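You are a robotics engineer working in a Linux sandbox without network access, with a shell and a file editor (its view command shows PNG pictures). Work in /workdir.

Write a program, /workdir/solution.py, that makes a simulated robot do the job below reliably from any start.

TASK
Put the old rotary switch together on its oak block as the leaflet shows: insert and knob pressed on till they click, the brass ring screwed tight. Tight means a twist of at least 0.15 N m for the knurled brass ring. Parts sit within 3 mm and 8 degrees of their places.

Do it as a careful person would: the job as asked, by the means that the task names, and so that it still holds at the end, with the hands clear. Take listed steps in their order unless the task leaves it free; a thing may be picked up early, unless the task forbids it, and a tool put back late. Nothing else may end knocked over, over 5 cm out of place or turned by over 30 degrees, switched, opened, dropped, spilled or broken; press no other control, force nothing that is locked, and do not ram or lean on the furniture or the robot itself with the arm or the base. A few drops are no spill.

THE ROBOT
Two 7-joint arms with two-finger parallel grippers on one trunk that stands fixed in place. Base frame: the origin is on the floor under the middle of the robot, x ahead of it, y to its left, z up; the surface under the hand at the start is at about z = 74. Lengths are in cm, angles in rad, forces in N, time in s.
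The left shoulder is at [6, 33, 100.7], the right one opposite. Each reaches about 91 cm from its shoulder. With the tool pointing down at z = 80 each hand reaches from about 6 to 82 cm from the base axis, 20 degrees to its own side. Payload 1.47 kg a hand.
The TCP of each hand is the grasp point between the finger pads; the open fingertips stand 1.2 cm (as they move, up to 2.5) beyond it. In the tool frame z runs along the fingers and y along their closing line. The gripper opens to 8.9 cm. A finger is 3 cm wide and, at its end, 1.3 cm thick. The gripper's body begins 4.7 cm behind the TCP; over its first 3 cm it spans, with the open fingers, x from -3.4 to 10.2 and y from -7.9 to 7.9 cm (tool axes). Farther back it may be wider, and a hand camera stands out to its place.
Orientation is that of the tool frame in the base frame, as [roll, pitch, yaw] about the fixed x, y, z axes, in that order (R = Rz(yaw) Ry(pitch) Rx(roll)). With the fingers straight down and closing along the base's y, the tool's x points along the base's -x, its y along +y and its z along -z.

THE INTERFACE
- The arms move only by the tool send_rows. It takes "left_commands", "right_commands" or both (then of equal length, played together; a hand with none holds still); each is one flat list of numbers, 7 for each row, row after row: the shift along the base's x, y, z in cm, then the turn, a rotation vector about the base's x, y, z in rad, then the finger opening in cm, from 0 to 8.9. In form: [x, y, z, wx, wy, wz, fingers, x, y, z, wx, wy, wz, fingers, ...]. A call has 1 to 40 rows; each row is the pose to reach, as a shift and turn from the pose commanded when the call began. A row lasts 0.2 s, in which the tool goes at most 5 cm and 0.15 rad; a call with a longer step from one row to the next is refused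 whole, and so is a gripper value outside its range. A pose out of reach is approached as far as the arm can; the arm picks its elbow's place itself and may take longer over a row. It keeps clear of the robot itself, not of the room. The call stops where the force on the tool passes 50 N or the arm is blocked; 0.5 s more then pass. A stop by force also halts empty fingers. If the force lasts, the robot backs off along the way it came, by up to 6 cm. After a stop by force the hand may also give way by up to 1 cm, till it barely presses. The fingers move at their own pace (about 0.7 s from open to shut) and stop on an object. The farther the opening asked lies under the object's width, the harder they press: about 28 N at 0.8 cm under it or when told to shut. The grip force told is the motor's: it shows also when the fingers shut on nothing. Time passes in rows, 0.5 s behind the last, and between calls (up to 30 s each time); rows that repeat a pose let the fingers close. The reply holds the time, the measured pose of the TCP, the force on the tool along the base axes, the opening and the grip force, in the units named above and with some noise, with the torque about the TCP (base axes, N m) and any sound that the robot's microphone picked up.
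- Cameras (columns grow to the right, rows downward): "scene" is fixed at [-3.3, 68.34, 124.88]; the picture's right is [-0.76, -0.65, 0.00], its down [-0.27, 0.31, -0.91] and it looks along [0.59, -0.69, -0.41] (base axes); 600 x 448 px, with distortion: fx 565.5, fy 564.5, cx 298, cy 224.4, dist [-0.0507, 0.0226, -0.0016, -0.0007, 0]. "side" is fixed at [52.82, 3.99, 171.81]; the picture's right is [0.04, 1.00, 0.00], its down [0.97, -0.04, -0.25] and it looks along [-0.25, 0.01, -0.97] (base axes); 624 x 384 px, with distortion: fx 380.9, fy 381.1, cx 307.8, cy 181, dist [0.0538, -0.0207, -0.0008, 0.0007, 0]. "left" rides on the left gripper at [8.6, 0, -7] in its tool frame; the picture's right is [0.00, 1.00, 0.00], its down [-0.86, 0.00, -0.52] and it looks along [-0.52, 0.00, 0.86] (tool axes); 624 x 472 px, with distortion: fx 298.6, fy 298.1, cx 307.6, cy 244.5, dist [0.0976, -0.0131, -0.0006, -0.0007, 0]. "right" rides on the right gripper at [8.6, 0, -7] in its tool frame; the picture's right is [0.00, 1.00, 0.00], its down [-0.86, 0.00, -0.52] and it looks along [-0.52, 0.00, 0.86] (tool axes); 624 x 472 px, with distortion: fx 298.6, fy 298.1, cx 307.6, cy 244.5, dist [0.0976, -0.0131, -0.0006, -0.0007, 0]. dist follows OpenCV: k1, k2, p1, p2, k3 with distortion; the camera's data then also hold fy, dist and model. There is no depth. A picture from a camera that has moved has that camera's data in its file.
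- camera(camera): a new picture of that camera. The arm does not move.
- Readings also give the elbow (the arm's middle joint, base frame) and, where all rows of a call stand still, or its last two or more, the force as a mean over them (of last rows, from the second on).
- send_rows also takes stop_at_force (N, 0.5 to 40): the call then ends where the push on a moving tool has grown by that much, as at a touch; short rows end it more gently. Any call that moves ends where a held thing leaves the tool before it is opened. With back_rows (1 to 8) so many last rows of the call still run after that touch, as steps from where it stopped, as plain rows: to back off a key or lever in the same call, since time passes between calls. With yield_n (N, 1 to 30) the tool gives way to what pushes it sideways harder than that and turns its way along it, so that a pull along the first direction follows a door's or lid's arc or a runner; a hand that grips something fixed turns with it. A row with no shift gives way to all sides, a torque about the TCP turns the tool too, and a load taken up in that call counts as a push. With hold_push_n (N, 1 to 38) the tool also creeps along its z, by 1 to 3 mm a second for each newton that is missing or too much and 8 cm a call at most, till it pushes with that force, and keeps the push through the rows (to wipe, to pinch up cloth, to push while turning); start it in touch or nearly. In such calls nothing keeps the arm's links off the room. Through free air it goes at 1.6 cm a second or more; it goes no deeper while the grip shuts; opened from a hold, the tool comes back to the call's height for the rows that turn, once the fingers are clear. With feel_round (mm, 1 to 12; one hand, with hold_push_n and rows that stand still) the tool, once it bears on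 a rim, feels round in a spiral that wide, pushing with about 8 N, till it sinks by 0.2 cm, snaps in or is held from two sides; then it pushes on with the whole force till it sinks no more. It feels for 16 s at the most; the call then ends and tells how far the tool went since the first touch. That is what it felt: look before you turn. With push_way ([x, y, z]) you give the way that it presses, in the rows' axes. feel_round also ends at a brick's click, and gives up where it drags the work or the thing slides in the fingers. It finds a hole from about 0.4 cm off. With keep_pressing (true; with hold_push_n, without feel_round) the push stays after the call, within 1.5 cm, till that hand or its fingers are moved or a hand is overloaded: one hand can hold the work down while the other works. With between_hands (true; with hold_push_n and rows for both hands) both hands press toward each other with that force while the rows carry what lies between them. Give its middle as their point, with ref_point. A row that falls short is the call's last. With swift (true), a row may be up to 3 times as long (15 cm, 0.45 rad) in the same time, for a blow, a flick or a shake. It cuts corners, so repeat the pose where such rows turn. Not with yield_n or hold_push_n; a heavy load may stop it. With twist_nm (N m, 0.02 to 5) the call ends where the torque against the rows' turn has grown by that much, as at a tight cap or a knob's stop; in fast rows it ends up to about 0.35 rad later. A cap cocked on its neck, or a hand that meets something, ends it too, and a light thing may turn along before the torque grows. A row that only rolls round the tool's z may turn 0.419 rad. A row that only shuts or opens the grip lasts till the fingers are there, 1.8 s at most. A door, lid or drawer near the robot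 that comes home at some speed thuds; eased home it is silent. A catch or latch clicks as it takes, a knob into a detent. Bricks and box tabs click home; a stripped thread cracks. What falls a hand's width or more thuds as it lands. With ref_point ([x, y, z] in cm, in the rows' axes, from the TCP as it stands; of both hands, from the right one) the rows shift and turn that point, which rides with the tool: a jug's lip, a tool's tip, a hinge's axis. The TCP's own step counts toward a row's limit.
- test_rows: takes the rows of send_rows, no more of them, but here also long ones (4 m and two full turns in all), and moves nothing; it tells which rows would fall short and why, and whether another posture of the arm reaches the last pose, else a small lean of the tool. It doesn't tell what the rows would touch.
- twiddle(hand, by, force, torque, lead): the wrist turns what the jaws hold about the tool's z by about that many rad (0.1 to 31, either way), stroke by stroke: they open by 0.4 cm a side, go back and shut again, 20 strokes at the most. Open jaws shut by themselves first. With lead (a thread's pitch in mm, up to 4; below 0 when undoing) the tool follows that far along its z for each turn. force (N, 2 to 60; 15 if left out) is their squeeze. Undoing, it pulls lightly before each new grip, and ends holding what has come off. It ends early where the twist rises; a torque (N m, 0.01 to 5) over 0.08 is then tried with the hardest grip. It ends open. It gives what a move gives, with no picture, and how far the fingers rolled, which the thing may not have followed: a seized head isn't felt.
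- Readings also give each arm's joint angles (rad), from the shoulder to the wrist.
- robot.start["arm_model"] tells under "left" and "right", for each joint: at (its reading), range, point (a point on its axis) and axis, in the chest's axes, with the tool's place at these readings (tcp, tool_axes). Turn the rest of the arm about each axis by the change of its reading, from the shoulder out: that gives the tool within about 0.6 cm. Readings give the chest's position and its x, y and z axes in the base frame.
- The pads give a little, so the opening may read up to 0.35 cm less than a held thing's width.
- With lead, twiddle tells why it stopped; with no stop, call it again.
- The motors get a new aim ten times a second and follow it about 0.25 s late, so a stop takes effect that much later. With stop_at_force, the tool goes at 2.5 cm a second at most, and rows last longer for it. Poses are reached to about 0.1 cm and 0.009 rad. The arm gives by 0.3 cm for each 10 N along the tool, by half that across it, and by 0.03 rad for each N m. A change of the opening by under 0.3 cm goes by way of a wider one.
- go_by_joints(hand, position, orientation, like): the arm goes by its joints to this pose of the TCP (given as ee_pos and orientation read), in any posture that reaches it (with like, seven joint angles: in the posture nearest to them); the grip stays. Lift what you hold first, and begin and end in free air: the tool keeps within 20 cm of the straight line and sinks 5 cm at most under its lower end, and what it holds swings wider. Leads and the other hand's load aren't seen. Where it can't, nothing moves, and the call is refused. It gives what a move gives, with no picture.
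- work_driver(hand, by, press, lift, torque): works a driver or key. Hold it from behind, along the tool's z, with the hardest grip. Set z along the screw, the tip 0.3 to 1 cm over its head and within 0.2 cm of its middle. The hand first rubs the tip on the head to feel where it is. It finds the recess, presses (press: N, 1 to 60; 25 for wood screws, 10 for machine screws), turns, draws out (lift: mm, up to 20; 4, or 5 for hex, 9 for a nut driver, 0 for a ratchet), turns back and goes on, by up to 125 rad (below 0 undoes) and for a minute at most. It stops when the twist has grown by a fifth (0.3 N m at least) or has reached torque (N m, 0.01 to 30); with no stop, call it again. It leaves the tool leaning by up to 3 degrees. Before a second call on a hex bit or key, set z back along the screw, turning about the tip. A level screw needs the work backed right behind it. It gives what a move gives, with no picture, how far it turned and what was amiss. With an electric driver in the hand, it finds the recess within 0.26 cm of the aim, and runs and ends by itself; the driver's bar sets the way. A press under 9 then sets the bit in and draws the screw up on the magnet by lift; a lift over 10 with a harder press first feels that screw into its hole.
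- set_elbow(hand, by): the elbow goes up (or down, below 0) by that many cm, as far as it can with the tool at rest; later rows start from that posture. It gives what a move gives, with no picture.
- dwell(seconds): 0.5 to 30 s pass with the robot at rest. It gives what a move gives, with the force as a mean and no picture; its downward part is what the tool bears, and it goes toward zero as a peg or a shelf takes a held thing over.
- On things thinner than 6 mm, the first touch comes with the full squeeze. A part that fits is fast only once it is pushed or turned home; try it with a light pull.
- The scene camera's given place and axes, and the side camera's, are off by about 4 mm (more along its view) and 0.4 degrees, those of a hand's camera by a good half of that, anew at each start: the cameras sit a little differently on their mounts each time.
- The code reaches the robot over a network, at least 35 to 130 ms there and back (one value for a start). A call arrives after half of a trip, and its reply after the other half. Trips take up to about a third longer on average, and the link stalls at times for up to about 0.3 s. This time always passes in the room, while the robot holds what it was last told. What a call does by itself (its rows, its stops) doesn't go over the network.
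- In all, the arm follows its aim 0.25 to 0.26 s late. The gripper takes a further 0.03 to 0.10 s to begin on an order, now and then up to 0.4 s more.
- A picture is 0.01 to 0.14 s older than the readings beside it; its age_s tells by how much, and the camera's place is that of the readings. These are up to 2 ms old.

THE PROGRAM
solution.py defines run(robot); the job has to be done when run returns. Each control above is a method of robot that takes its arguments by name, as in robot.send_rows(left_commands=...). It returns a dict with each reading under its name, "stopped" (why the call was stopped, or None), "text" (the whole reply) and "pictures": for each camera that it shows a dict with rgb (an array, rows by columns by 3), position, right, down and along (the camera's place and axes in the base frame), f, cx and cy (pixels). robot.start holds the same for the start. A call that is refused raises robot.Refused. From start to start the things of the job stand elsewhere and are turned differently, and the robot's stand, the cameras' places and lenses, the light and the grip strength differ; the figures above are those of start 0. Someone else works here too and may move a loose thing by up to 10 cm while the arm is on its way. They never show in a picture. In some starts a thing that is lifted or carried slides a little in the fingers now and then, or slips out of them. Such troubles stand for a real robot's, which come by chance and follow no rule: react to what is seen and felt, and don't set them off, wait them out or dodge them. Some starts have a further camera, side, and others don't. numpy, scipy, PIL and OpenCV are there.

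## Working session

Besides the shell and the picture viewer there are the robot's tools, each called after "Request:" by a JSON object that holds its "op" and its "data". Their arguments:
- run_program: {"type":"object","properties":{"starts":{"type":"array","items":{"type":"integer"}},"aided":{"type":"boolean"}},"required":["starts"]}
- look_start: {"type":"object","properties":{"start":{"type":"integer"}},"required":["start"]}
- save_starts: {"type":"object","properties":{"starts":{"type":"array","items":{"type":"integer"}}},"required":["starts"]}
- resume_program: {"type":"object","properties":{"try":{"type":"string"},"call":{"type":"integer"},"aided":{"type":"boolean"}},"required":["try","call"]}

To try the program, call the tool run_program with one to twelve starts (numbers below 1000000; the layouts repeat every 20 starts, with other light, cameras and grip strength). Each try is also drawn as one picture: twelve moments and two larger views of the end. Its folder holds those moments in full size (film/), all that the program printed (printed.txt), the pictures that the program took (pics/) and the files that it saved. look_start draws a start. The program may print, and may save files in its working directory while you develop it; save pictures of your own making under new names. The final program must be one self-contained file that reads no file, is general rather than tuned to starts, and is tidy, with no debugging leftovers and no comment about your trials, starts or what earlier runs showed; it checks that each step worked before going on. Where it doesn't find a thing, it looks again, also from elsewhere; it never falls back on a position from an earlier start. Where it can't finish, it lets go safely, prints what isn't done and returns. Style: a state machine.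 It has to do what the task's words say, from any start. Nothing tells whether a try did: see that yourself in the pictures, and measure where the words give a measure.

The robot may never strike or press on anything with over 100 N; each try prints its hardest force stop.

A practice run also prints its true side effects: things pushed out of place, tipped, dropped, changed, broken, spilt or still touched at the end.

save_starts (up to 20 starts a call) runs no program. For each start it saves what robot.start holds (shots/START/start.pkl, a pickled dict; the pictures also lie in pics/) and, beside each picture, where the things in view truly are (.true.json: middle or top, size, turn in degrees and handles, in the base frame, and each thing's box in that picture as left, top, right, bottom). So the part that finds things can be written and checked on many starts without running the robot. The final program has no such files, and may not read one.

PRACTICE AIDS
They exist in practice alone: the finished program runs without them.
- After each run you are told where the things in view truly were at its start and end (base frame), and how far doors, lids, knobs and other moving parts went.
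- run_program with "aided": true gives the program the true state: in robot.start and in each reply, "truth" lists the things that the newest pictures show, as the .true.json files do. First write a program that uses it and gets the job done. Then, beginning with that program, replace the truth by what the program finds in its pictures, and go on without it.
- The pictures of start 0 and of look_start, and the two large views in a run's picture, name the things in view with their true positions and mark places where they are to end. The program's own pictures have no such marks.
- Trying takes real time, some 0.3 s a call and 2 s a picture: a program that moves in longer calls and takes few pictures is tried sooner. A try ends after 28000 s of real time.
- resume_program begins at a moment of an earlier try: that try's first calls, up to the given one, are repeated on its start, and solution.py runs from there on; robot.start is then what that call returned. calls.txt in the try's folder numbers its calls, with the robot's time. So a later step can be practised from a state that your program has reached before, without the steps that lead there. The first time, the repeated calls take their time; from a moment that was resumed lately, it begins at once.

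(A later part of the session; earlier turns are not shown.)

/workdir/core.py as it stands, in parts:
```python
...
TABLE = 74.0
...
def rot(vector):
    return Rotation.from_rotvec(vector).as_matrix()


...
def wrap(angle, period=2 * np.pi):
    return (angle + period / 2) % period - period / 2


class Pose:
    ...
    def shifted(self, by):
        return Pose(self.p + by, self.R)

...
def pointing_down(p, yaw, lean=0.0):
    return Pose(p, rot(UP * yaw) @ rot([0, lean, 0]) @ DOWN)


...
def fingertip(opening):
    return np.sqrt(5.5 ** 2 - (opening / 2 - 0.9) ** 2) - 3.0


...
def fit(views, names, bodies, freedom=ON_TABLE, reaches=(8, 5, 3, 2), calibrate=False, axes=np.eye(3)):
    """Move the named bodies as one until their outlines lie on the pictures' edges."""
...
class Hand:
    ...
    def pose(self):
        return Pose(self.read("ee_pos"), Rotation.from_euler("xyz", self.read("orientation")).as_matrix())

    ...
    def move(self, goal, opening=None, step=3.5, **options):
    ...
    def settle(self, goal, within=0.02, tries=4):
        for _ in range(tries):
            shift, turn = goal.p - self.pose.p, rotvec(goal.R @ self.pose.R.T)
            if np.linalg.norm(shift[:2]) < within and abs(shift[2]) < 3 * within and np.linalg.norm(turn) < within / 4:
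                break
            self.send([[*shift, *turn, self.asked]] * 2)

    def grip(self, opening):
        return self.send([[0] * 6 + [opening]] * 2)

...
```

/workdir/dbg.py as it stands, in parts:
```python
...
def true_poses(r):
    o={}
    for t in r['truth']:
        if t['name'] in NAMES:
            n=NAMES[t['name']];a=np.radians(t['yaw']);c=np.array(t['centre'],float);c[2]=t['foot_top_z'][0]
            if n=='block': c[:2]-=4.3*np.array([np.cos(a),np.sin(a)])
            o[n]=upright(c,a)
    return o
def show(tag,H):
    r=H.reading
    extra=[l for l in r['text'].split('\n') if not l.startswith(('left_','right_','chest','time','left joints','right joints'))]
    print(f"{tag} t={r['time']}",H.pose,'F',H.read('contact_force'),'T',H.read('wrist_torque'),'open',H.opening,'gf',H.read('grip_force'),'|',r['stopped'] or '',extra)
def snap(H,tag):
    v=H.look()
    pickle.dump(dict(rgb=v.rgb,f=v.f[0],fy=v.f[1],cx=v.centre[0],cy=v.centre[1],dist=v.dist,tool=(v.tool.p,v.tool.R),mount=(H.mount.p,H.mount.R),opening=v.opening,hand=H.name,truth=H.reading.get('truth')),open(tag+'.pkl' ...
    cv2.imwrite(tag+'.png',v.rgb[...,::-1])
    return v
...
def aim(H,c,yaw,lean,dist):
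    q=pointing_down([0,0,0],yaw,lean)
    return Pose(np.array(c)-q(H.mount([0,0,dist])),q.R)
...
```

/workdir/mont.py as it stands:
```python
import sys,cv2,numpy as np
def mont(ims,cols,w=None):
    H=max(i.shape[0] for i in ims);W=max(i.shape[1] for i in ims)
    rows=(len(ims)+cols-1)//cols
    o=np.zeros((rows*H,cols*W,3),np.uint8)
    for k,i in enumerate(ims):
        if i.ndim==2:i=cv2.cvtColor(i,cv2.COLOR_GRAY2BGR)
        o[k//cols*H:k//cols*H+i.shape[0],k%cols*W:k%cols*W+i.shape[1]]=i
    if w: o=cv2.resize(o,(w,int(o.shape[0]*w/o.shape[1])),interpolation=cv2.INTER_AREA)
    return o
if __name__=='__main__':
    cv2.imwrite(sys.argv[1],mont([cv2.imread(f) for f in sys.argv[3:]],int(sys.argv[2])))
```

```bash
cd /workdir; cut -c1-330 runs/005_start0/printed.txt | head -100
```

```text
[-0.62  -0.864  0.41   2.457  0.309  1.504  2.075] [ -8.33  20.25 123.34]
cal 0.9587443946188341 [ 0.187 -0.003  0.387] [-0.0041 -0.001   0.0022] <[35.194 10.809 74.001] yaw -89.0 z [0. 0.]>
insert fit 0.918918918918919 <[26.997  9.201 74.   ] yaw 18.2 z [-0. -0.]>
at grasp t=31.5 <[26.91  9.15 76.58] yaw -72.0 z [ 0.1 -0.1]> F [-0.1  0.4 -0.3] T [0.03 0.   0.  ] open 6.99 gf 0.2 |  []
goal <[26.997  9.201 76.669] yaw -71.8 z [0. 0.]>
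gripped t=32.9 <[26.92  9.15 76.6 ] yaw -72.0 z [0. 0.]> F [ 0.2 -0.2  0.3] T [0.02 0.01 0.01] open 4.61 gf 27.3 |  []
insert fit 0.7265917602996255 <[26.941  9.15  74.   ] yaw 19.1 z [-0.  0.]>
held <[-0.006  0.018  2.6  ] yaw -91.1 z [0. 0.]>
lifted t=34.6 <[26.77  9.42 85.6 ] yaw -72.0 z [ 0.1 -0.1]> F [ 0.5 -0.3 -0.7] T [-0.02  0.01 -0.06] open 4.61 gf 27.9 |  []
target 0.9814814814814815 <[35.184 10.794 74.001] yaw -89.1 z [0. 0.]>
held 6dof 0.8544776119402985 <[0.059 0.023 2.525] yaw -90.2 z [-0.6 -0.1]>
held 3dof 0.8233082706766918 <[-0.03   0.012  2.6  ] yaw -90.1 z [-0.  0.]>
pre t=48.3 <[35.17 10.79 79.93] yaw 0.7 z [-0.  0.]> F [ 0.1  0.1 -0.6] T [-0.01  0.   -0.01] open 4.61 gf 28.1 |  []
goal <[35.154 10.781 78.601] yaw 0.8 z [0. 0.]>
 d=1.22 t=49.8 <[35.16 10.79 79.82] yaw 0.7 z [-0.  0.]> F [ 0.   0.  -0.7] T [ 0.    0.03 -0.01] open 4.61 gf 28.1 |  []
 d=0.92 t=51.2 <[35.22 10.84 79.52] yaw 0.7 z [ 0.  -0.1]> F [-0.8 -0.9 -1.4] T [ 0.02 -0.01 -0.03] open 4.61 gf 27.7 |  []
 d=0.79 t=52.6 <[35.17 10.76 79.39] yaw 0.7 z [-0.  0.]> F [-0.4  0.7 -0.2] T [-0.02  0.03 -0.02] open 4.61 gf 28.0 |  []
 d=0.58 t=54.1 <[35.15 10.68 79.18] yaw 0.7 z [-0.  0.]> F [ 0.3  0.2 -0.7] T [0.   0.   0.03] open 4.61 gf 28.2 |  []
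 d=0.33 t=55.5 <[35.19 10.75 78.93] yaw 0.7 z [-0.  0.]> F [ 0.2 -0.4 -0.9] T [-0.01 -0.03 -0.02] open 4.61 gf 27.5 |  []
 d=0.17 t=57.0 <[35.21 10.79 78.77] yaw 0.7 z [-0.  0.]> F [-0.2  0.1 -0.8] T [ 0.03  0.02 -0.05] open 4.61 gf 27.6 |  []
 d=0.15 t=58.4 <[35.22 10.8  78.75] yaw 0.7 z [-0.  0.]> F [ 0.2 -0.3  1. ] T [-0.02  0.02  0.  ] open 4.61 gf 28.2 |  []
 d=0.02 t=59.9 <[35.19 10.76 78.62] yaw 0.7 z [ 0.  -0.1]> F [-1.6 -2.8  5.6] T [-0.03  0.04 -0.01] open 4.61 gf 28.0 |  ['heard: snap']
 d=0.02 t=61.3 <[35.2  10.77 78.62] yaw 0.7 z [-0.  0.]> F [-3.  -3.3  8.5] T [-0.09  0.05  0.03] open 4.61 gf 27.4 |  []
 d=0.01 t=62.8 <[35.21 10.79 78.61] yaw 0.7 z [ 0.  -0.1]> F [-1.6 -5.6 12.4] T [-0.1   0.06 -0.04] open 4.61 gf 27.8 |  []
 d=0.01 t=64.2 <[35.23 10.81 78.61] yaw 0.7 z [0.1 0. ]> F [-4.7 -4.5 17.1] T [-0.25  0.09 -0.01] open 4.61 gf 27.9 |  []
open t=66.5 <[35.22 10.78 78.62] yaw 0.7 z [0.1 0. ]> F [0.2 0.4 0.2] T [ 0.01  0.02 -0.03] open 6.12 gf 0.0 |  []
{'block': <[35.225 10.799 74.   ] yaw -89.0 z [0. 0.]>, 'cover': <[47. -7. 74.] yaw -103.0 z [0. 0.]>, 'insert': <[35.2 10.8 76. ] yaw 91.0 z [0. 0.]>, 'ring': <[42.3  6.8 74. ] yaw -22.0 z [0. 0.]>, 'knob': <[ 46.7 -18.6  74. ] yaw 126.0 z [0. 0.]>}
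cover fit 0.9808917197452229 <[47.014 -7.009 74.   ] yaw -103.8 z [-0. -0.]>
at grasp t=78.4 <[46.99 -6.93 76.52] yaw 0.0 z [-0.   0.1]> F [-0.4  0.6 -0.1] T [ 0.01 -0.01  0.02] open 7.83 gf 0.1 |  []
goal <[47.014 -7.009 76.547] yaw -0.0 z [0. 0.]>
gripped t=79.8 <[46.95 -6.97 76.52] yaw 0.0 z [ 0.3 -0.2]> F [-0.1 -0.2 -0.5] T [-0.02  0.01  0.02] open 5.23 gf 28.1 |  []
cover fit 0.375 <[47.032 -6.96  74.   ] yaw -138.2 z [-0.  0.]>
held <[-0.069  0.019  2.52 ] yaw 138.2 z [-0.3 -0.2]>
lifted t=81.5 <[47.08 -7.05 85.58] yaw 0.0 z [ 0.3 -0.2]> F [-0.6 -0.1  0. ] T [ 0.03  0.   -0.05] open 5.23 gf 28.2 |  []
target 0.9850746268656716 <[35.233 10.76  74.001] yaw -89.1 z [0. 0.]>
held 6dof 0.23348017621145375 <[ 0.654 -0.021  1.813] yaw 119.8 z [ 0.8 -1.1]>
held 3dof 0.1346153846153846 <[-0.086 -0.019  2.52 ] yaw 120.4 z [-0.3 -0.1]>
pre t=95.9 <[35.19 10.86 81.69] yaw -88.7 z [ 0.1 -0.4]> F [-0.4  0.4  0.3] T [-0.02 -0.02  0.02] open 5.22 gf 27.8 |  []
goal <[35.25  10.846 78.521] yaw -88.8 z [0. 0.]>
 d=3.06 t=97.3 <[35.2  10.85 81.58] yaw -88.8 z [ 0.1 -0.4]> F [ 0.7 -0.2 -0.7] T [-0.02 -0.01 -0.01] open 5.22 gf 27.9 |  []
 d=2.82 t=98.7 <[35.28 10.91 81.34] yaw -88.8 z [ 0.1 -0.4]> F [0.6 0.4 0.1] T [ 0.01 -0.03  0.  ] open 5.22 gf 27.4 |  []
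 d=2.59 t=100.2 <[35.33 10.83 81.11] yaw -88.8 z [ 0.1 -0.4]> F [ 0.3 -0.3 -0.2] T [ 0.01 -0.01  0.  ] open 5.22 gf 27.7 |  []
 d=2.34 t=101.6 <[35.32 10.86 80.86] yaw -88.8 z [ 0.1 -0.4]> F [-0.7 -0.6 -1.1] T [-0.05 -0.03 -0.03] open 5.22 gf 27.8 |  []
 d=2.24 t=103.0 <[35.32 10.85 80.76] yaw -88.8 z [ 0.1 -0.4]> F [-0.1 -0.2  0.4] T [ 0.04 -0.03  0.  ] open 5.22 gf 28.0 |  []
 d=2.03 t=104.5 <[35.32 10.85 80.55] yaw -88.8 z [ 0.1 -0.4]> F [-0.1 -0.5 -0.5] T [-0.02 -0.01 -0.03] open 5.22 gf 27.5 |  []
 d=1.80 t=105.9 <[35.27 10.79 80.32] yaw -88.8 z [ 0.1 -0.4]> F [ 0.5  0.6 -0.5] T [ 0.03  0.02 -0.01] open 5.22 gf 28.0 |  []
 d=1.56 t=107.4 <[35.31 10.83 80.08] yaw -88.8 z [ 0.1 -0.4]> F [-0.6 -0.5  0.1] T [ 0.   -0.01  0.02] open 5.22 gf 28.3 |  []
 d=1.34 t=108.8 <[35.22 10.89 79.86] yaw -88.8 z [ 0.1 -0.4]> F [0.  0.3 0. ] T [ 0.   -0.03  0.02] open 5.22 gf 27.9 |  []
 d=1.09 t=110.3 <[35.29 10.8  79.61] yaw -88.8 z [ 0.1 -0.4]> F [-0.1 -0.5 -0.3] T [0.   0.03 0.  ] open 5.22 gf 28.1 |  []
 d=0.98 t=111.7 <[35.23 10.89 79.5 ] yaw -88.8 z [ 0.1 -0.4]> F [-0.4  0.   0.5] T [ 0.02  0.02 -0.02] open 5.22 gf 28.3 |  []
 d=0.73 t=113.1 <[35.31 10.76 79.25] yaw -88.8 z [ 0.1 -0.4]> F [-0.2 -0.7 -0.8] T [0.03 0.03 0.01] open 5.22 gf 27.7 |  []
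 d=0.48 t=114.7 <[35.29 10.78 79.  ] yaw -88.8 z [ 0.1 -0.4]> F [ 0.   0.2 -0.9] T [ 0.   -0.01  0.  ] open 5.22 gf 27.4 |  []
 d=0.39 t=116.1 <[35.25 10.86 78.91] yaw -88.8 z [ 0.1 -0.4]> F [-0.5  0.6 -0.1] T [ 0.   -0.01  0.  ] open 5.22 gf 28.8 |  []
 d=0.16 t=117.5 <[35.25 10.85 78.68] yaw -88.8 z [ 0.1 -0.4]> F [-0.7  0.2 -0.8] T [-0.02  0.03 -0.04] open 5.22 gf 27.9 |  []
 d=0.03 t=119.0 <[35.26 10.86 78.55] yaw -88.8 z [ 0.1 -0.4]> F [ 0.5  0.1 -0.7] T [-0.01  0.    0.01] open 5.22 gf 27.5 |  []
 d=-0.20 t=120.4 <[35.26 10.85 78.32] yaw -88.8 z [ 0.1 -0.4]> F [-0.4 -0.2 -0.9] T [-0.01  0.03  0.  ] open 5.22 gf 28.1 |  []
 d=-0.26 t=121.8 <[35.29 10.87 78.26] yaw -88.7 z [ 0.1 -0.3]> F [-1.  -1.9  3.8] T [0.05 0.04 0.  ] open 5.22 gf 27.8 |  []
 d=-0.26 t=123.3 <[35.32 10.95 78.26] yaw -88.8 z [ 0.1 -0.2]> F [-1.  -2.7  7.5] T [ 0.    0.1  -0.02] open 5.22 gf 27.6 |  []
open t=125.1 <[35.31 10.95 78.27] yaw -88.8 z [ 0.1 -0.1]> F [-0.3  1.   0. ] T [-0.01  0.    0.01] open 6.91 gf 0.1 |  []
{'block': <[35.225 10.899 74.   ] yaw -89.0 z [0. 0.]>, 'cover': <[35.3 10.9 76. ] yaw 166.0 z [0. 0.]>, 'insert': <[35.3 10.9 76. ] yaw 91.0 z [0. 0.]>, 'ring': <[42.3  6.8 74. ] yaw -22.0 z [0. 0.]>, 'knob': <[ 46.7 -18.6  74. ] yaw 126.0 z [0. 0.]>}
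ring fit 0.8876404494382022 <[42.336  6.779 74.   ] yaw -40.8 z [-0.  0.]>
at grasp t=137.9 <[42.36  6.77 76.65] yaw -0.2 z [0.1 0.4]> F [ 0.3 -0.4  0.1] T [-0.01 -0.02  0.01] open 5.01 gf 0.0 |  []
goal <[42.336  6.779 76.685] yaw -0.0 z [0. 0.]>
gripped t=139.3 <[42.37  6.77 76.64] yaw -0.2 z [0.1 0.4]> F [ 1.  -0.2 -0.3] T [0.01 0.04 0.01] open 2.57 gf 27.5 |  []
ring fit 0.9405940594059405 <[42.351  6.803 74.   ] yaw -57.7 z [-0.  0.]>
held <[0.022 0.015 2.64 ] yaw 57.5 z [-0.1  0.4]>
lifted t=141.0 <[42.38  6.59 85.74] yaw -0.2 z [0.1 0.4]> F [ 0.1 -0.2 -1.3] T [ 0.01 -0.01  0.  ] open 2.54 gf 28.2 |  []
target 0.8148148148148148 <[35.274 10.858 74.001] yaw -89.3 z [0. 0.]>
held 6dof 0.6 <[-0.639 -0.007  3.474] yaw 63.9 z [-13.7  -1.3]>
held 3dof 0.8415841584158416 <[0.37  0.022 2.641] yaw 50.3 z [0.  0.4]>
pre t=155.3 <[35.27 10.46 82.63] yaw -89.5 z [-0.3 -0.1]> F [ 0.5 -0.5 -0.1] T [-0.01 -0.01  0.01] open 2.54 gf 28.4 |  []
goal <[35.256 10.488 81.342] yaw -89.4 z [0. 0.]>
 d=1.23 t=156.7 <[35.33 10.51 82.57] yaw -89.5 z [-0.3 -0. ]> F [0.6 0.9 0.4] T [ 0.03  0.01 -0.01] open 2.54 gf 28.0 |  []
 d=1.15 t=158.2 <[35.3  10.56 82.49] yaw -89.4 z [-0.2  0.2]> F [-0.9  1.5  4. ] T [ 0.08  0.04 -0.02] open 2.54 gf 27.8 |  []
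 d=0.88 t=159.6 <[35.34 10.42 82.22] yaw -89.4 z [-0.2 -0. ]> F [ 0.  -0.4  3.6] T [0.04 0.02 0.  ] open 2.54 gf 27.3 |  []
 d=0.88 t=161.1 <[35.35 10.43 82.22] yaw -89.4 z [-0.2 -0.1]> F [-1.7 -0.9  6.3] T [-0.04  0.05  0.01] open 2.54 gf 28.5 |  []
tw t=168.2 <[35.3  10.46 82.17] yaw 160.3 z [-0.2  0.3]> F [-0.5  0.2  1.5] T [ 0.   -0.08  0.04] open 2.54 gf 28.5 | it has come off its thread and is still held ['heard: pop', 'fingers rolled: 1.92', 'strokes: 2', 'stopped: it has come off its thread and is still held']
{'block': <[35.325 10.499 74.   ] yaw -89.0 z [0. 0.]>, 'cover': <[35.4 10.5 76. ] yaw 168.0 z [0. 0.]>, 'insert': <[35.4 10.4 76. ] yaw 90.0 z [0. 0.]>, 'ring': <[35.4 10.4 79.3] yaw 145.0 z [0. 0.]>, 'knob': <[ 46.7 -18.6  74. ] yaw 126.0 z [0. 0.]>}
tw t=229.9 <[35.19 10.33 82.1 ] yaw 39.4 z [0.  0.1]> F [-0.7  0.5  1.2] T [-0.02  0.01  0.04] open 3.85 gf 0.1 |  ['fingers rolled: 17.802', 'strokes: 7']
{'block': <[35.225 10.494 74.   ] yaw -93.0 z [0. 0.]>, 'cover': <[35.3 10.4 76. ] yaw 162.0 z [0. 0.]>, 'insert': <[35.2 10.4 76. ] yaw 85.0 z [0. 0.]>, 'ring': <[35.2 10.4 79. ] yaw -155.0 z [0. 0.]>, 'knob': <[ 46.7 -18.6  74. ] yaw 126.0 z [0. 0.]>}
tw t=289.8 <[35.07 10.21 81.75] yaw 39.0 z [-0.   0.5]> F [-0.4  0.3 -0.6] T [ 0.01  0.02 -0.04] open 3.85 gf 0.0 |  ['heard: snap', 'fingers rolled: 15.708', 'strokes: 6']
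{'block': <[35.185 10.233 74.   ] yaw -106.0 z [0. 0.]>, 'cover': <[35.1 10.3 76. ] yaw 151.0 z [0. 0.]>, 'insert': <[35.1 10.3 76. ] yaw 73.0 z [0. 0.]>, 'ring': <[35.1 10.3 78.8] yaw 24.0 z [0. 0.]>, 'knob': <[ 46.7 -18.6  74. ] yaw 126.0 z [0. 0.]>}
open t=291.6 <[35.07 10.21 81.75] yaw 39.0 z [-0.   0.5]> F [ 0.3  0.1 -0.6] T [ 0.02  0.01 -0.02] open 4.12 gf 0.0 |  []
{'block': <[35.185 10.233 74.   ] yaw -106.0 z [0. 0.]>, 'cover': <[35.1 10.3 76. ] yaw 151.0 z [0. 0.]>, 'insert': <[35.1 10.3 76. ] yaw 73.0 z [0. 0.]>, 'ring': <[35.1 10.3 78.8] yaw 24.0 z [0. 0.]>, 'knob': <[ 46.7 -18.6  74. ] yaw 126.0 z [0. 0.]>}
knob fit 0.87 <[ 46.707 -18.646  74.   ] yaw 125.7 z [-0.  0.]>
at grasp t=314.7 <[ 46.73 -18.63  77.36] yaw -53.9 z [ 0.1 -0. ]> F [ 0.7 -0.9  0.5] T [-0.01 -0.02  0.01] open 3.44 gf 0.0 |  []
goal <[ 46.707 -18.646  77.485] yaw -54.3 z [0. 0.]>
gripped t=316.1 <[ 46.73 -18.64  77.36] yaw -53.9 z [ 0.1 -0. ]> F [-0.7  0.7  0.4] T [-0.01  0.    0.01] open 1.01 gf 27.7 |  []
knob fit 0.7017543859649122 <[ 46.664 -18.574  74.   ] yaw 124.6 z [-0.  0.]>
held <[ 0.099 -0.02   3.36 ] yaw -178.5 z [-0.1  0.1]>
lifted t=317.8 <[ 46.97 -18.74  86.52] yaw -53.9 z [ 0.1 -0. ]> F [0.2 0.2 0.2] T [-0.03 -0.04 -0.01] open 1.01 gf 28.0 |  []
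target 0.3009118541033435 <[35.18  10.874 74.001] yaw -90.3 z [0. 0.]>
held 6dof 0.851063829787234 <[-9.30e-02  1.00e-03  3.73e+00] yaw -179.9 z [3.2 0.2]>
held 3dof 0.5135135135135135 <[0.312 0.042 3.36 ] yaw 178.3 z [-0.1  0.1]>
pre t=331.8 <[35.15 10.52 84.58] yaw -92.2 z [ 0.4 -0.2]> F [-0.7 -0.2 -0.1] T [-0.02 -0.01 -0.02] open 1.01 gf 27.9 |  []
goal <[35.127 10.564 82.961] yaw -92.0 z [0. 0.]>
 d=1.57 t=333.2 <[35.15 10.55 84.53] yaw -92.2 z [ 0.4 -0.1]> F [-0.6  1.1  1.5] T [ 0.02 -0.02  0.  ] open 1.01 gf 27.8 |  []
 d=1.56 t=334.6 <[35.13 10.53 84.52] yaw -92.2 z [ 0.5 -0. ]> F [ 0.6 -0.6  4.7] T [-0.01  0.01  0.02] open 1.01 gf 27.9 |  []
 d=1.55 t=336.1 <[35.16 10.54 84.51] yaw -92.2 z [0.5 0.1]> F [-0.9 -0.4  7.5] T [-0.05  0.04  0.01] open 1.01 gf 27.8 |  []
 d=1.53 t=337.5 <[35.19 10.64 84.49] yaw -92.2 z [ 0.5 -0. ]> F [-1.5 -2.8 13.4] T [-0.18  0.08 -0.03] open 1.01 gf 28.2 |  []
```

```bash
cd /workdir; python3 -c "
import cv2
from mont import mont
d='runs/005_start0/'
ims=[cv2.resize(cv2.imread(d+f'{n}_{k}.png')[180:472,160:460],None,fx=1.5,fy=1.5,interpolation=cv2.INTER_CUBIC) for n in('insert','cover','ring','knob') for k in('grip','hover','down','done')]
cv2.imwrite('tmp/a.png',mont(ims,4))
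"
```

```text
(no output)
```

View /workdir/tmp/a.png

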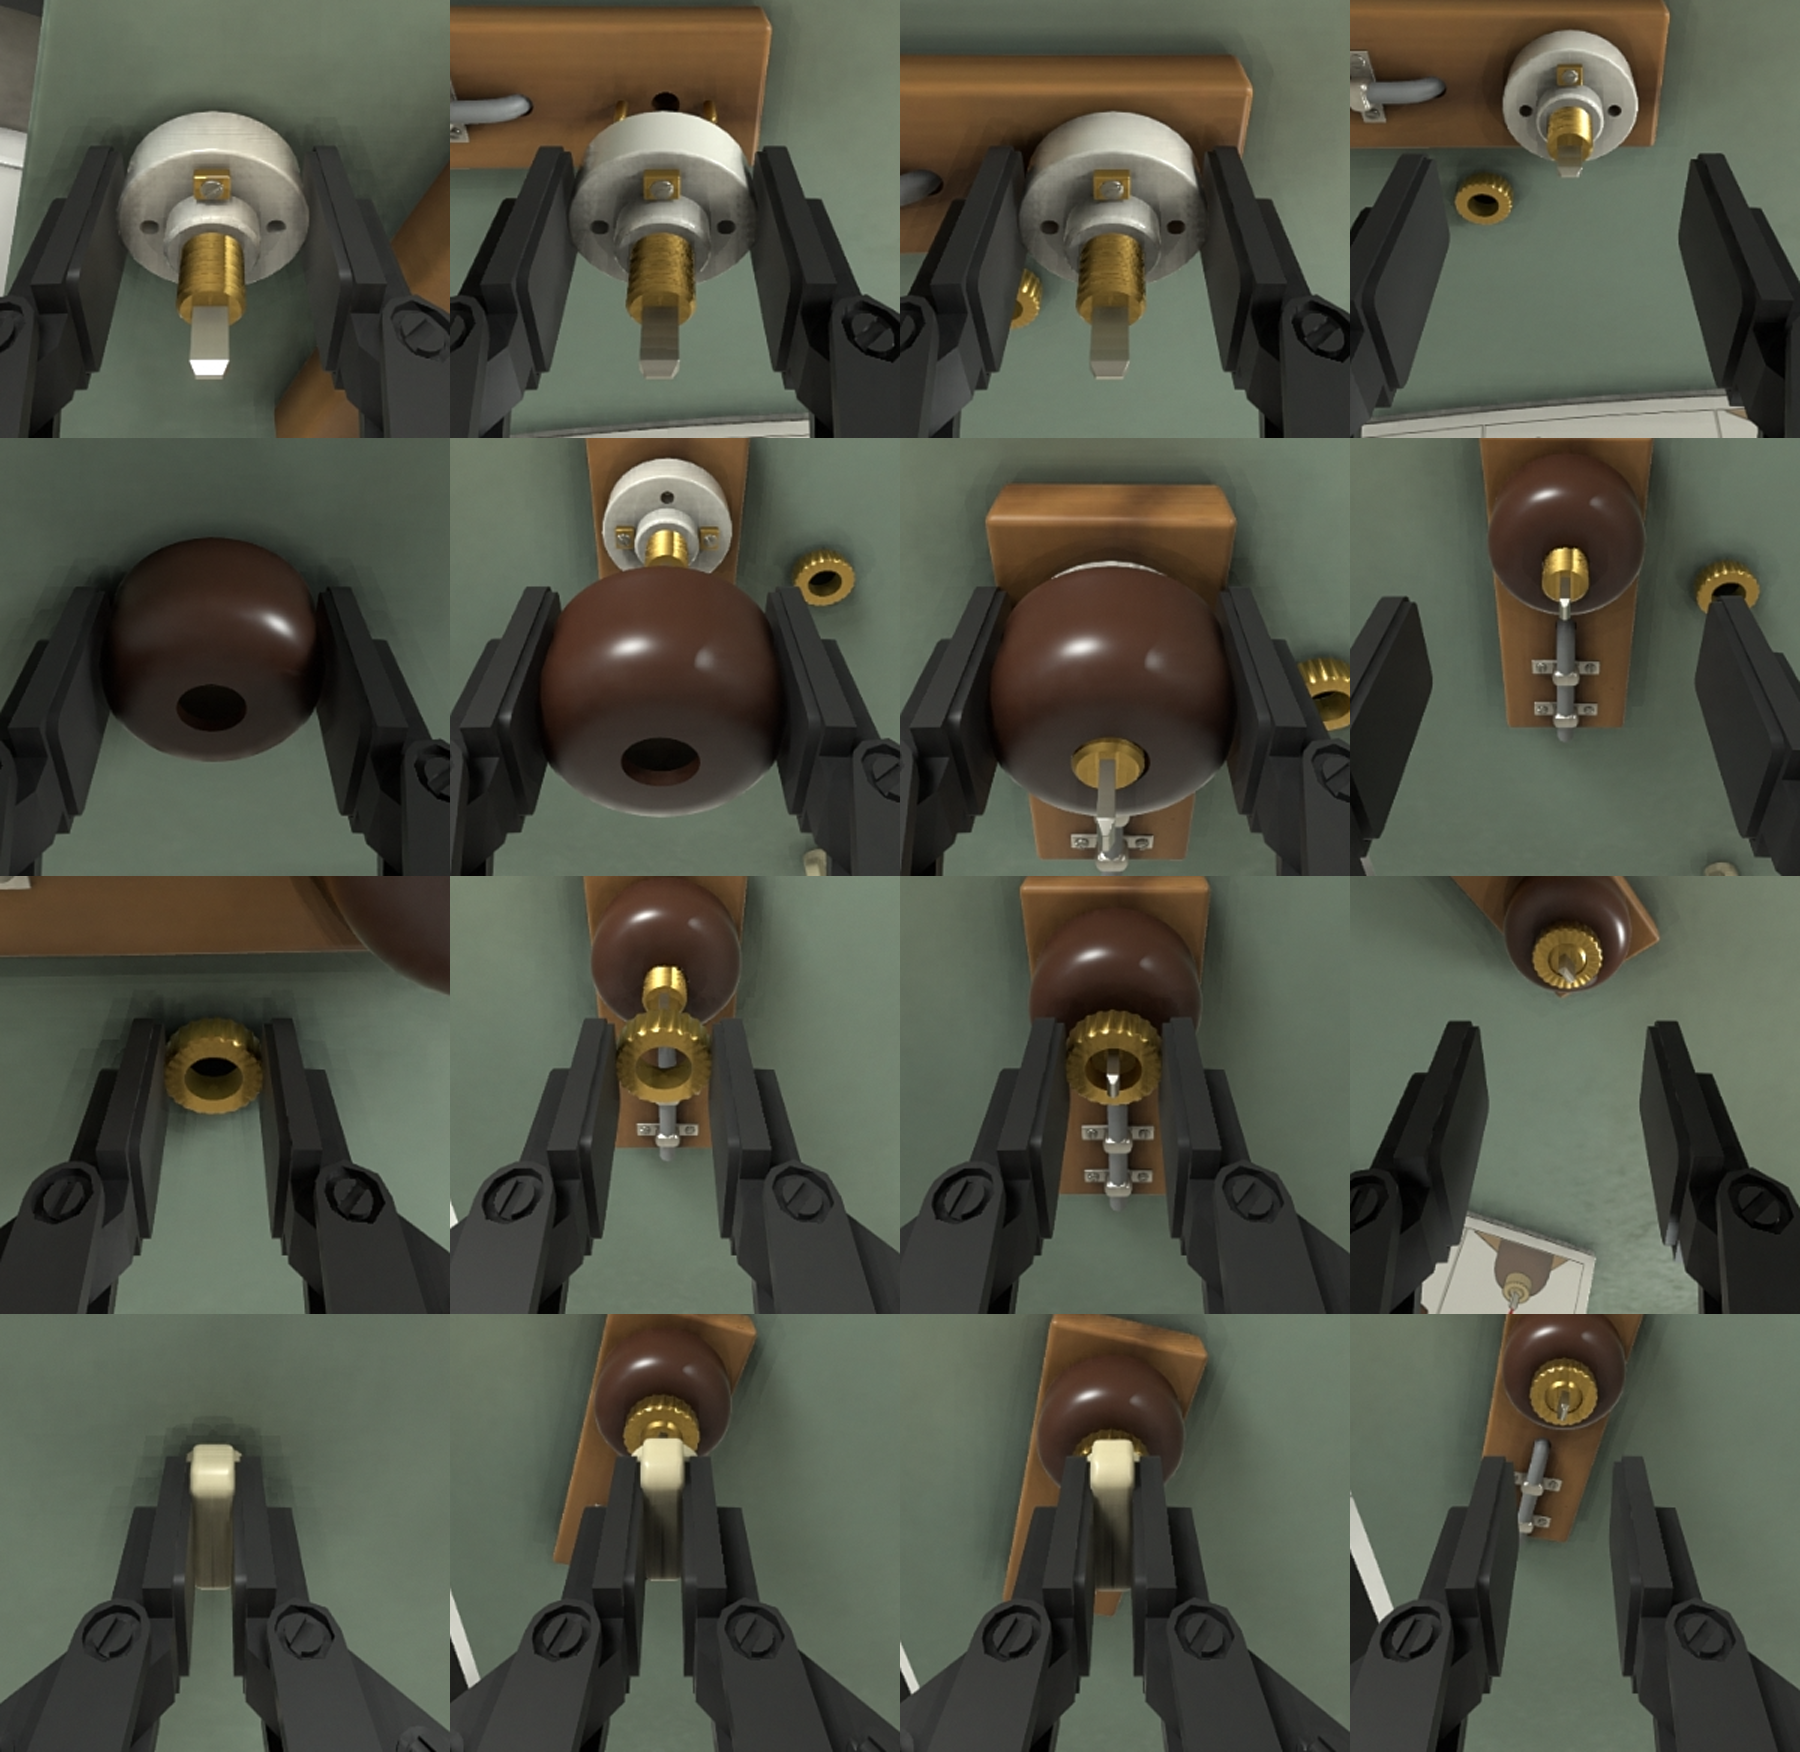

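```bash
cd /workdir; cat > exp2.py <<'E'

GRIP={'insert':(4.6,.35),'cover':(5.4,.35),'ring':(2.6,.2),'knob':(1.0,1.0)}
def run(robot):
    L=Hand(robot,'left');H=Hand(robot,'right')
    B=true_poses(robot.start)
    H.mount=H.mount@Pose([.2,.05,.44],rot([-.003,-.0005,.001]))
    H.move(pointing_down([42,-20,95],0))
    L.move(pointing_down([45,22,100],-1.57))
    for n,squeeze in [('cover',1.5),('cover',.4),('ring',1.5),('knob',1.5)]:
        w,tipz=GRIP[n];y=0 if n!='knob' else wrap(B[n].yaw,np.pi)
        o=aim(L,B[n].p+[0,0,2],-1.7,-.65,25)
        L.move(o.shifted([0,0,6]));L.move(o);show('L',L)
        H.move(pointing_down([*B[n].p[:2],88],y),w+2.4)
        H.move(pointing_down([*B[n].p[:2],83],y))
        v=snap(H,n+'_pre');B,q=fit([v],[n],B);print(n,'fit',q,B[n])
        g=pointing_down([*B[n].p[:2],TABLE+tipz+fingertip(w)],y)
        H.move(g.shifted([0,0,.6]));H.settle(g)
        k=0
        def both(tag):
            nonlocal k
            show(tag,H);snap(H,f'{n}{squeeze}_{k}_R');snap(L,f'{n}{squeeze}_{k}_L');print('   truth',true_poses(H.reading).get(n));k+=1
        both('at grasp')
        H.grip(max(0,w-squeeze));both('gripped')
        H.reading=robot.dwell(seconds=3);both('dwell')
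        H.move(H.pose.shifted([0,0,1]));both('lift1')
        H.move(H.pose.shifted([0,0,4]));both('lift5')
        H.move(pointing_down(H.pose.p+[-2,-5,0],y-1));H.move(pointing_down(g.p+[0,0,5],y));both('carried')
        H.move(g.shifted([0,0,-1.5]),stop_at_force=4);show('down',H)
        H.grip(w+2.4);H.move(H.pose.shifted([0,0,10]));L.move(o.shifted([0,0,10]))
        B.update(true_poses(H.reading))
    H.move(pointing_down([46,-18,92],0))
    L.move(pointing_down([32,33,104],-.7))
    k=0
    for yaw,lean,d in [(0,0,16),(-.9,-.5,18),(-.3,-.5,18),(-1.7,-.4,18),(-2.4,0,16),(-1.5,.4,16)]:
        H.move(aim(H,B['knob'].p+[0,0,1],yaw,lean,d));snap(H,f'knob_v{k}');k+=1;show('v',H)
E
cat core.py dbg.py exp2.py > solution.py
```

```text
(no output)
```

Request:
{"op": "run_program", "data": {"starts": [0], "aided": true}}

```text
start 0: the program ran to its end; ended at 165 s after 145 calls; force stops 0; side effects: none; picture: runs/006_start0/film.png
truly, at the start (base frame, cm): oak switch block middle [35.3, 6.5, 75.5], turned -89.0 degrees; round switch cover middle [47.0, -7.0, 75.3], turned -103.0 degrees; porcelain switch insert middle [27.0, 9.2, 76.4], turned 18.0 degrees; knurled brass ring middle [42.3, 6.8, 74.4], turned -22.0 degrees; cream wing knob middle [46.7, -18.6, 75.2], turned 126.0 degrees; switch leaflet middle [70.2, 11.7, 87.3], turned -81.0 degrees
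truly, at the end (base frame, cm): oak switch block middle [35.4, 4.4, 75.5], turned -90.0 degrees; round switch cover middle [37.4, -5.7, 75.3], turned -105.0 degrees; porcelain switch insert middle [27.0, 9.2, 76.4], turned 18.0 degrees; knurled brass ring middle [42.3, 6.9, 74.4], turned -20.0 degrees; cream wing knob middle [46.7, -18.6, 75.2], turned 126.0 degrees; two-hole fuse cover middle [35.0, 56.0, 75.8], turned -8.0 degrees; switch leaflet middle [70.2, 11.7, 87.3], turned -81.0 degrees; porcelain fuse cap middle [49.0, 59.0, 75.6], turned 90.0 degrees; oil can middle [85.0, -36.9, 83.3], turned -100.0 degrees
 2.2] T [ 0.02  0.17 -0.87] open 8.9 gf 0.5 |  ['left hand out of reach, approached as far as the arm can: row 1 (row 1: the arm would meet the other arm; short by 3.4 cm and 0.0 rad)']
knob fit 0.89 <[ 46.758 -18.642  74.   ] yaw 125.8 z [-0.  0.]>
at grasp t=122.5 <[ 46.76 -18.75  77.56] yaw -54.3 z [ 0.1 -0.2]> F [-0.2  0.2 -0.7] T [0.   0.03 0.  ] open 3.39 gf 0.0 |  []
   truth <[ 46.7 -18.6  74. ] yaw 126.0 z [0. 0.]>
gripped t=124.3 <[ 46.76 -18.75  77.55] yaw -53.8 z [ 0.  -0.2]> F [ 0.6 -1.2  0.1] T [-0.01  0.02  0.01] open 1.02 gf 28.2 |  []
   truth <[ 46.7 -18.6  74. ] yaw 126.0 z [0. 0.]>
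dwell t=128.3 <[ 46.76 -18.75  77.55] yaw -53.8 z [ 0.  -0.2]> F [ 0.7 -0.2  0.1] T [-0.02 -0.03  0.03] open 1.02 gf 27.7 |  []
   truth <[ 46.7 -18.7  74. ] yaw 126.0 z [0. 0.]>
lift1 t=129.7 <[ 46.91 -18.82  78.6 ] yaw -53.8 z [ 0.  -0.2]> F [0.4 0.  0. ] T [-0.01  0.   -0.03] open 1.02 gf 27.8 |  []
   truth <[ 46.8 -18.7  75. ] yaw 126.0 z [0. 0.]>
lift5 t=131.3 <[ 46.88 -18.62  82.58] yaw -53.8 z [-0.  -0.1]> F [ 0.1  0.1 -0.1] T [-0.01  0.01  0.06] open 1.02 gf 28.0 |  []
   truth <[ 46.8 -18.5  79. ] yaw 126.0 z [0. 0.]>
carried t=136.6 <[ 46.82 -18.79  82.5 ] yaw -53.8 z [ 0.2 -0.2]> F [ 0.6  0.9 -0.4] T [ 0.    0.01 -0.03] open 1.02 gf 27.6 |  []
   truth <[ 46.7 -18.7  78.6] yaw 126.0 z [0. 0.]>
down t=139.8 <[ 46.72 -18.69  77.94] yaw -53.9 z [ 0.2 -0.1]> F [0.7 0.1 0.9] T [ 0.01  0.02 -0.04] open 1.02 gf 27.9 | stopped in row 2 (right hand): the force on the tool changed by as much as was asked; the commanded pose now lies on the row's line, as far along as the tool got ["stopped in row 2 (right hand): the force on the tool changed by as much as was asked; the commanded pose now lies on the row's line, as far along as the tool got"]
v t=151.8 <[ 46.76 -18.66  82.15] yaw -0.1 z [0.  0.1]> F [-0.7 -0.1  0.9] T [-0.02 -0.02 -0.01] open 3.4 gf 0.1 |  []
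v t=154.5 <[ 43.33 -14.86  82.13] yaw -51.6 z [ 17.3 -21.6]> F [-0.2 -0.2 -0.2] T [ 0.03  0.01 -0.06] open 3.4 gf 0.1 |  []
v t=156.5 <[ 41.61 -17.36  82.01] yaw -17.2 z [26.3 -8.3]> F [ 0.4 -0.2  0. ] T [ 0.02 -0.05  0.01] open 3.4 gf 0.0 |  []
v t=159.7 <[ 46.96 -14.25  82.51] yaw -97.4 z [ -2.8 -21.8]> F [0.5 0.5 0.1] T [ 0.03  0.02 -0.03] open 3.4 gf 0.1 |  []
v t=161.9 <[ 46.57 -18.25  82.1 ] yaw -137.4 z [-0.3  0. ]> F [ 0.3 -0.3 -0.6] T [-0.02 -0.02  0.02] open 3.4 gf 0.1 |  []
v t=164.6 <[ 46.67 -21.24  81.5 ] yaw -86.1 z [-1.4 22.3]> F [0.9 0.4 0.3] T [-0.01  0.   -0.01] open 3.4 gf 0.1 |  []
```

```bash
cd /workdir; cut -c1-200 runs/006_start0/printed.txt | head -50; python3 -c "
import cv2
from mont import mont
d='runs/006_start0/'
ims=[cv2.imread(d+f'{n}_{k}_{s}.png')[y0:y0+250,160:460] for n in('cover1.5','cover0.4','ring1.5') for s,y0 in(('L',120),('R',215)) for k in range(6) ]
cv2.imwrite('tmp/a.png',mont(ims,6))
"
```

```text
L t=13.7 <[48.47  5.08 84.86] yaw -97.5 z [ -4.6 -34.4]> F [0.3 0.5 0.4] T [-0.01 -0.01 -0.01] open 8.85 gf 0.0 |  []
cover fit 0.9612903225806452 <[47.036 -6.95  74.   ] yaw -101.8 z [-0. -0.]>
at grasp t=22.4 <[47.09 -6.81 76.52] yaw 0.0 z [-0.1 -0.1]> F [0.1 0.5 0.4] T [-0.01 -0.03  0.01] open 7.79 gf 0.1 |  []
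   truth <[37.6 -5.9 74. ] yaw -102.0 z [0. 0.]>
gripped t=24.5 <[47.08 -6.81 76.52] yaw 0.0 z [-0.1 -0.1]> F [ 0.6 -1.  -0.1] T [-0.03  0.01  0.  ] open 3.9 gf 0.1 |  []
   truth <[37.6 -5.9 74. ] yaw -102.0 z [0. 0.]>
dwell t=28.5 <[47.08 -6.81 76.52] yaw 0.0 z [-0.1 -0.1]> F [ 0.2  0.8 -0.7] T [ 0.02 -0.03  0.03] open 3.9 gf 0.0 |  []
   truth <[37.6 -5.9 74. ] yaw -102.0 z [0. 0.]>
lift1 t=29.9 <[47.02 -6.88 77.49] yaw 0.0 z [-0.1 -0.1]> F [ 0.   0.1 -0.3] T [0.02 0.01 0.05] open 3.9 gf 0.0 |  []
   truth <[37.6 -5.9 74. ] yaw -102.0 z [0. 0.]>
lift5 t=31.6 <[46.99 -6.77 81.44] yaw 0.0 z [-0.1 -0.1]> F [ 0.1  0.2 -0.3] T [-0.02  0.02 -0.01] open 3.9 gf 0.1 |  []
   truth <[37.6 -5.9 74. ] yaw -102.0 z [0. 0.]>
carried t=37.0 <[47.13 -6.97 81.61] yaw -0.4 z [-0.1  0. ]> F [-0.1  0.3  0.4] T [-0.03 -0.01 -0.01] open 3.9 gf 0.0 |  []
   truth <[37.6 -5.9 74. ] yaw -102.0 z [0. 0.]>
down t=40.4 <[46.98 -6.97 76.42] yaw 0.0 z [-0.  0.]> F [-0.2 -0.6  1.1] T [-0.07 -0.01  0.02] open 3.9 gf 0.3 | stopped in row 2 (right hand): the force on the tool changed by as much as was asked; t
L t=47.6 <[38.99  6.44 84.9 ] yaw -97.7 z [ -4.7 -34.2]> F [-0.6  0.7 -0.4] T [-0.02  0.   -0.02] open 8.85 gf 0.1 |  []
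cover fit 0.910828025477707 <[37.601 -5.808 74.   ] yaw -100.4 z [-0. -0.]>
at grasp t=56.0 <[37.49 -5.85 76.55] yaw -0.0 z [-0.1 -0. ]> F [ 1.6 -1.1  2. ] T [ 0.07 -0.02 -0.03] open 7.95 gf 0.1 |  []
   truth <[37.5 -6.2 74. ] yaw -102.0 z [0. 0.]>
gripped t=57.7 <[37.51 -5.63 77.  ] yaw 0.1 z [0.1 0.6]> F [-0.7 -0.5  9.3] T [ 0.23 -0.01  0.02] open 6.84 gf 23.8 |  []
   truth <[37.5 -6.1 74. ] yaw -103.0 z [0. 0.]>
dwell t=61.7 <[37.53 -5.62 77.03] yaw 0.1 z [0.2 0.7]> F [-1.2 -1.5 10. ] T [0.19 0.   0.03] open 6.77 gf 23.5 |  []
   truth <[37.5 -6.1 74. ] yaw -103.0 z [0. 0.]>
lift1 t=63.8 <[37.59 -5.64 78.35] yaw 0.3 z [-0.   0.7]> F [-3.1 -1.8 16.2] T [0.25 0.08 0.02] open 5.55 gf 13.8 |  []
   truth <[37.6 -5.7 73.8] yaw -104.0 z [0. 0.]>
lift5 t=65.4 <[37.42 -5.81 79.96] yaw 0.3 z [0.2 0.3]> F [ 0.1 -0.6  0.2] T [ 0.01  0.01 -0.04] open 5.04 gf 0.1 | stopped in row 3 (right hand): the held thing left the tool; the commanded pose is no
   truth <[37.4 -5.8 74. ] yaw -105.0 z [0. 0.]>
carried t=70.6 <[37.58 -5.78 81.65] yaw -0.1 z [ 0.1 -0.1]> F [-0.6  0.2  0.5] T [ 0.02  0.04 -0.01] open 5.04 gf 0.1 |  []
   truth <[37.4 -5.8 74. ] yaw -105.0 z [0. 0.]>
down t=73.5 <[37.57 -5.69 78.27] yaw -0.1 z [ 0.1 -0. ]> F [-0.3  0.7  1.5] T [-0.02  0.03  0.01] open 5.04 gf 0.1 | stopped in row 2 (right hand): the force on the tool changed by as much as was aske
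L t=80.7 <[43.79 18.86 84.96] yaw -97.3 z [ -4.4 -34.3]> F [-0.9 -0.4 -1. ] T [-0.06 -0.04 -0.04] open 8.85 gf 0.1 |  []
ring fit 0.898876404494382 <[42.359  6.809 74.   ] yaw -31.1 z [-0.  0.]>
at grasp t=89.3 <[42.41  6.95 76.59] yaw 0.3 z [ 0.  -0.1]> F [0.5 0.  0.4] T [-0.01 -0.01  0.  ] open 5.04 gf 0.2 |  []
   truth <[42.3  6.8 74. ] yaw -22.0 z [0. 0.]>
gripped t=91.1 <[42.42  6.95 76.61] yaw 0.3 z [ 0.  -0.1]> F [ 0.5 -0.1  0.8] T [-0.02 -0.01  0.03] open 2.55 gf 28.0 |  []
   truth <[42.3  6.9 74. ] yaw -21.0 z [0. 0.]>
dwell t=95.2 <[42.41  6.94 76.61] yaw 0.3 z [ 0.  -0.1]> F [0.2 0.  0.7] T [-0.01 -0.04 -0.01] open 2.55 gf 28.2 |  []
   truth <[42.3  6.9 74. ] yaw -21.0 z [0. 0.]>
lift1 t=96.6 <[42.43  6.87 77.61] yaw 0.3 z [0.1 0.1]> F [ 0.2 -0.2  0.3] T [ 0.02 -0.03  0.02] open 2.55 gf 28.0 |  []
   truth <[42.4  6.9 75. ] yaw -21.0 z [0. 0.]>
lift5 t=98.2 <[42.38  6.95 81.68] yaw 0.3 z [0.2 0.1]> F [-0.4  0.2 -0.2] T [-0.03  0.02  0.  ] open 2.55 gf 28.2 |  []
   truth <[42.3  7.  79.1] yaw -21.0 z [0. 0.]>
carried t=103.4 <[42.24  6.96 81.71] yaw -0.1 z [-0.  -0.2]> F [-0.7  0.3 -0.4] T [0.01 0.03 0.01] open 2.55 gf 28.2 |  []
   truth <[42.1  7.  79.1] yaw -21.0 z [0. 0.]>
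down t=106.9 <[42.35  6.9  76.67] yaw -0.2 z [-0.  -0.2]> F [ 0.2  0.7 -0.2] T [ 0.    0.   -0.01] open 2.55 gf 27.9 | stopped in row 2 (right hand): the force on the tool changed by as much as was as
L t=113.1 <[45.7  11.16 94.01] yaw -100.4 z [ -6.6 -33.9]> F [-1.5 19.9  2.2] T [ 0.02  0.17 -0.87] open 8.9 gf 0.5 |  ['left hand out of reach, approached as far as the arm can: row 1 (row 1: the arm
knob fit 0.89 <[ 46.758 -18.642  74.   ] yaw 125.8 z [-0.  0.]>
at grasp t=122.5 <[ 46.76 -18.75  77.56] yaw -54.3 z [ 0.1 -0.2]> F [-0.2  0.2 -0.7] T [0.   0.03 0.  ] open 3.39 gf 0.0 |  []
   truth <[ 46.7 -18.6  74. ] yaw 126.0 z [0. 0.]>
gripped t=124.3 <[ 46.76 -18.75  77.55] yaw -53.8 z [ 0.  -0.2]> F [ 0.6 -1.2  0.1] T [-0.01  0.02  0.01] open 1.02 gf 28.2 |  []
```

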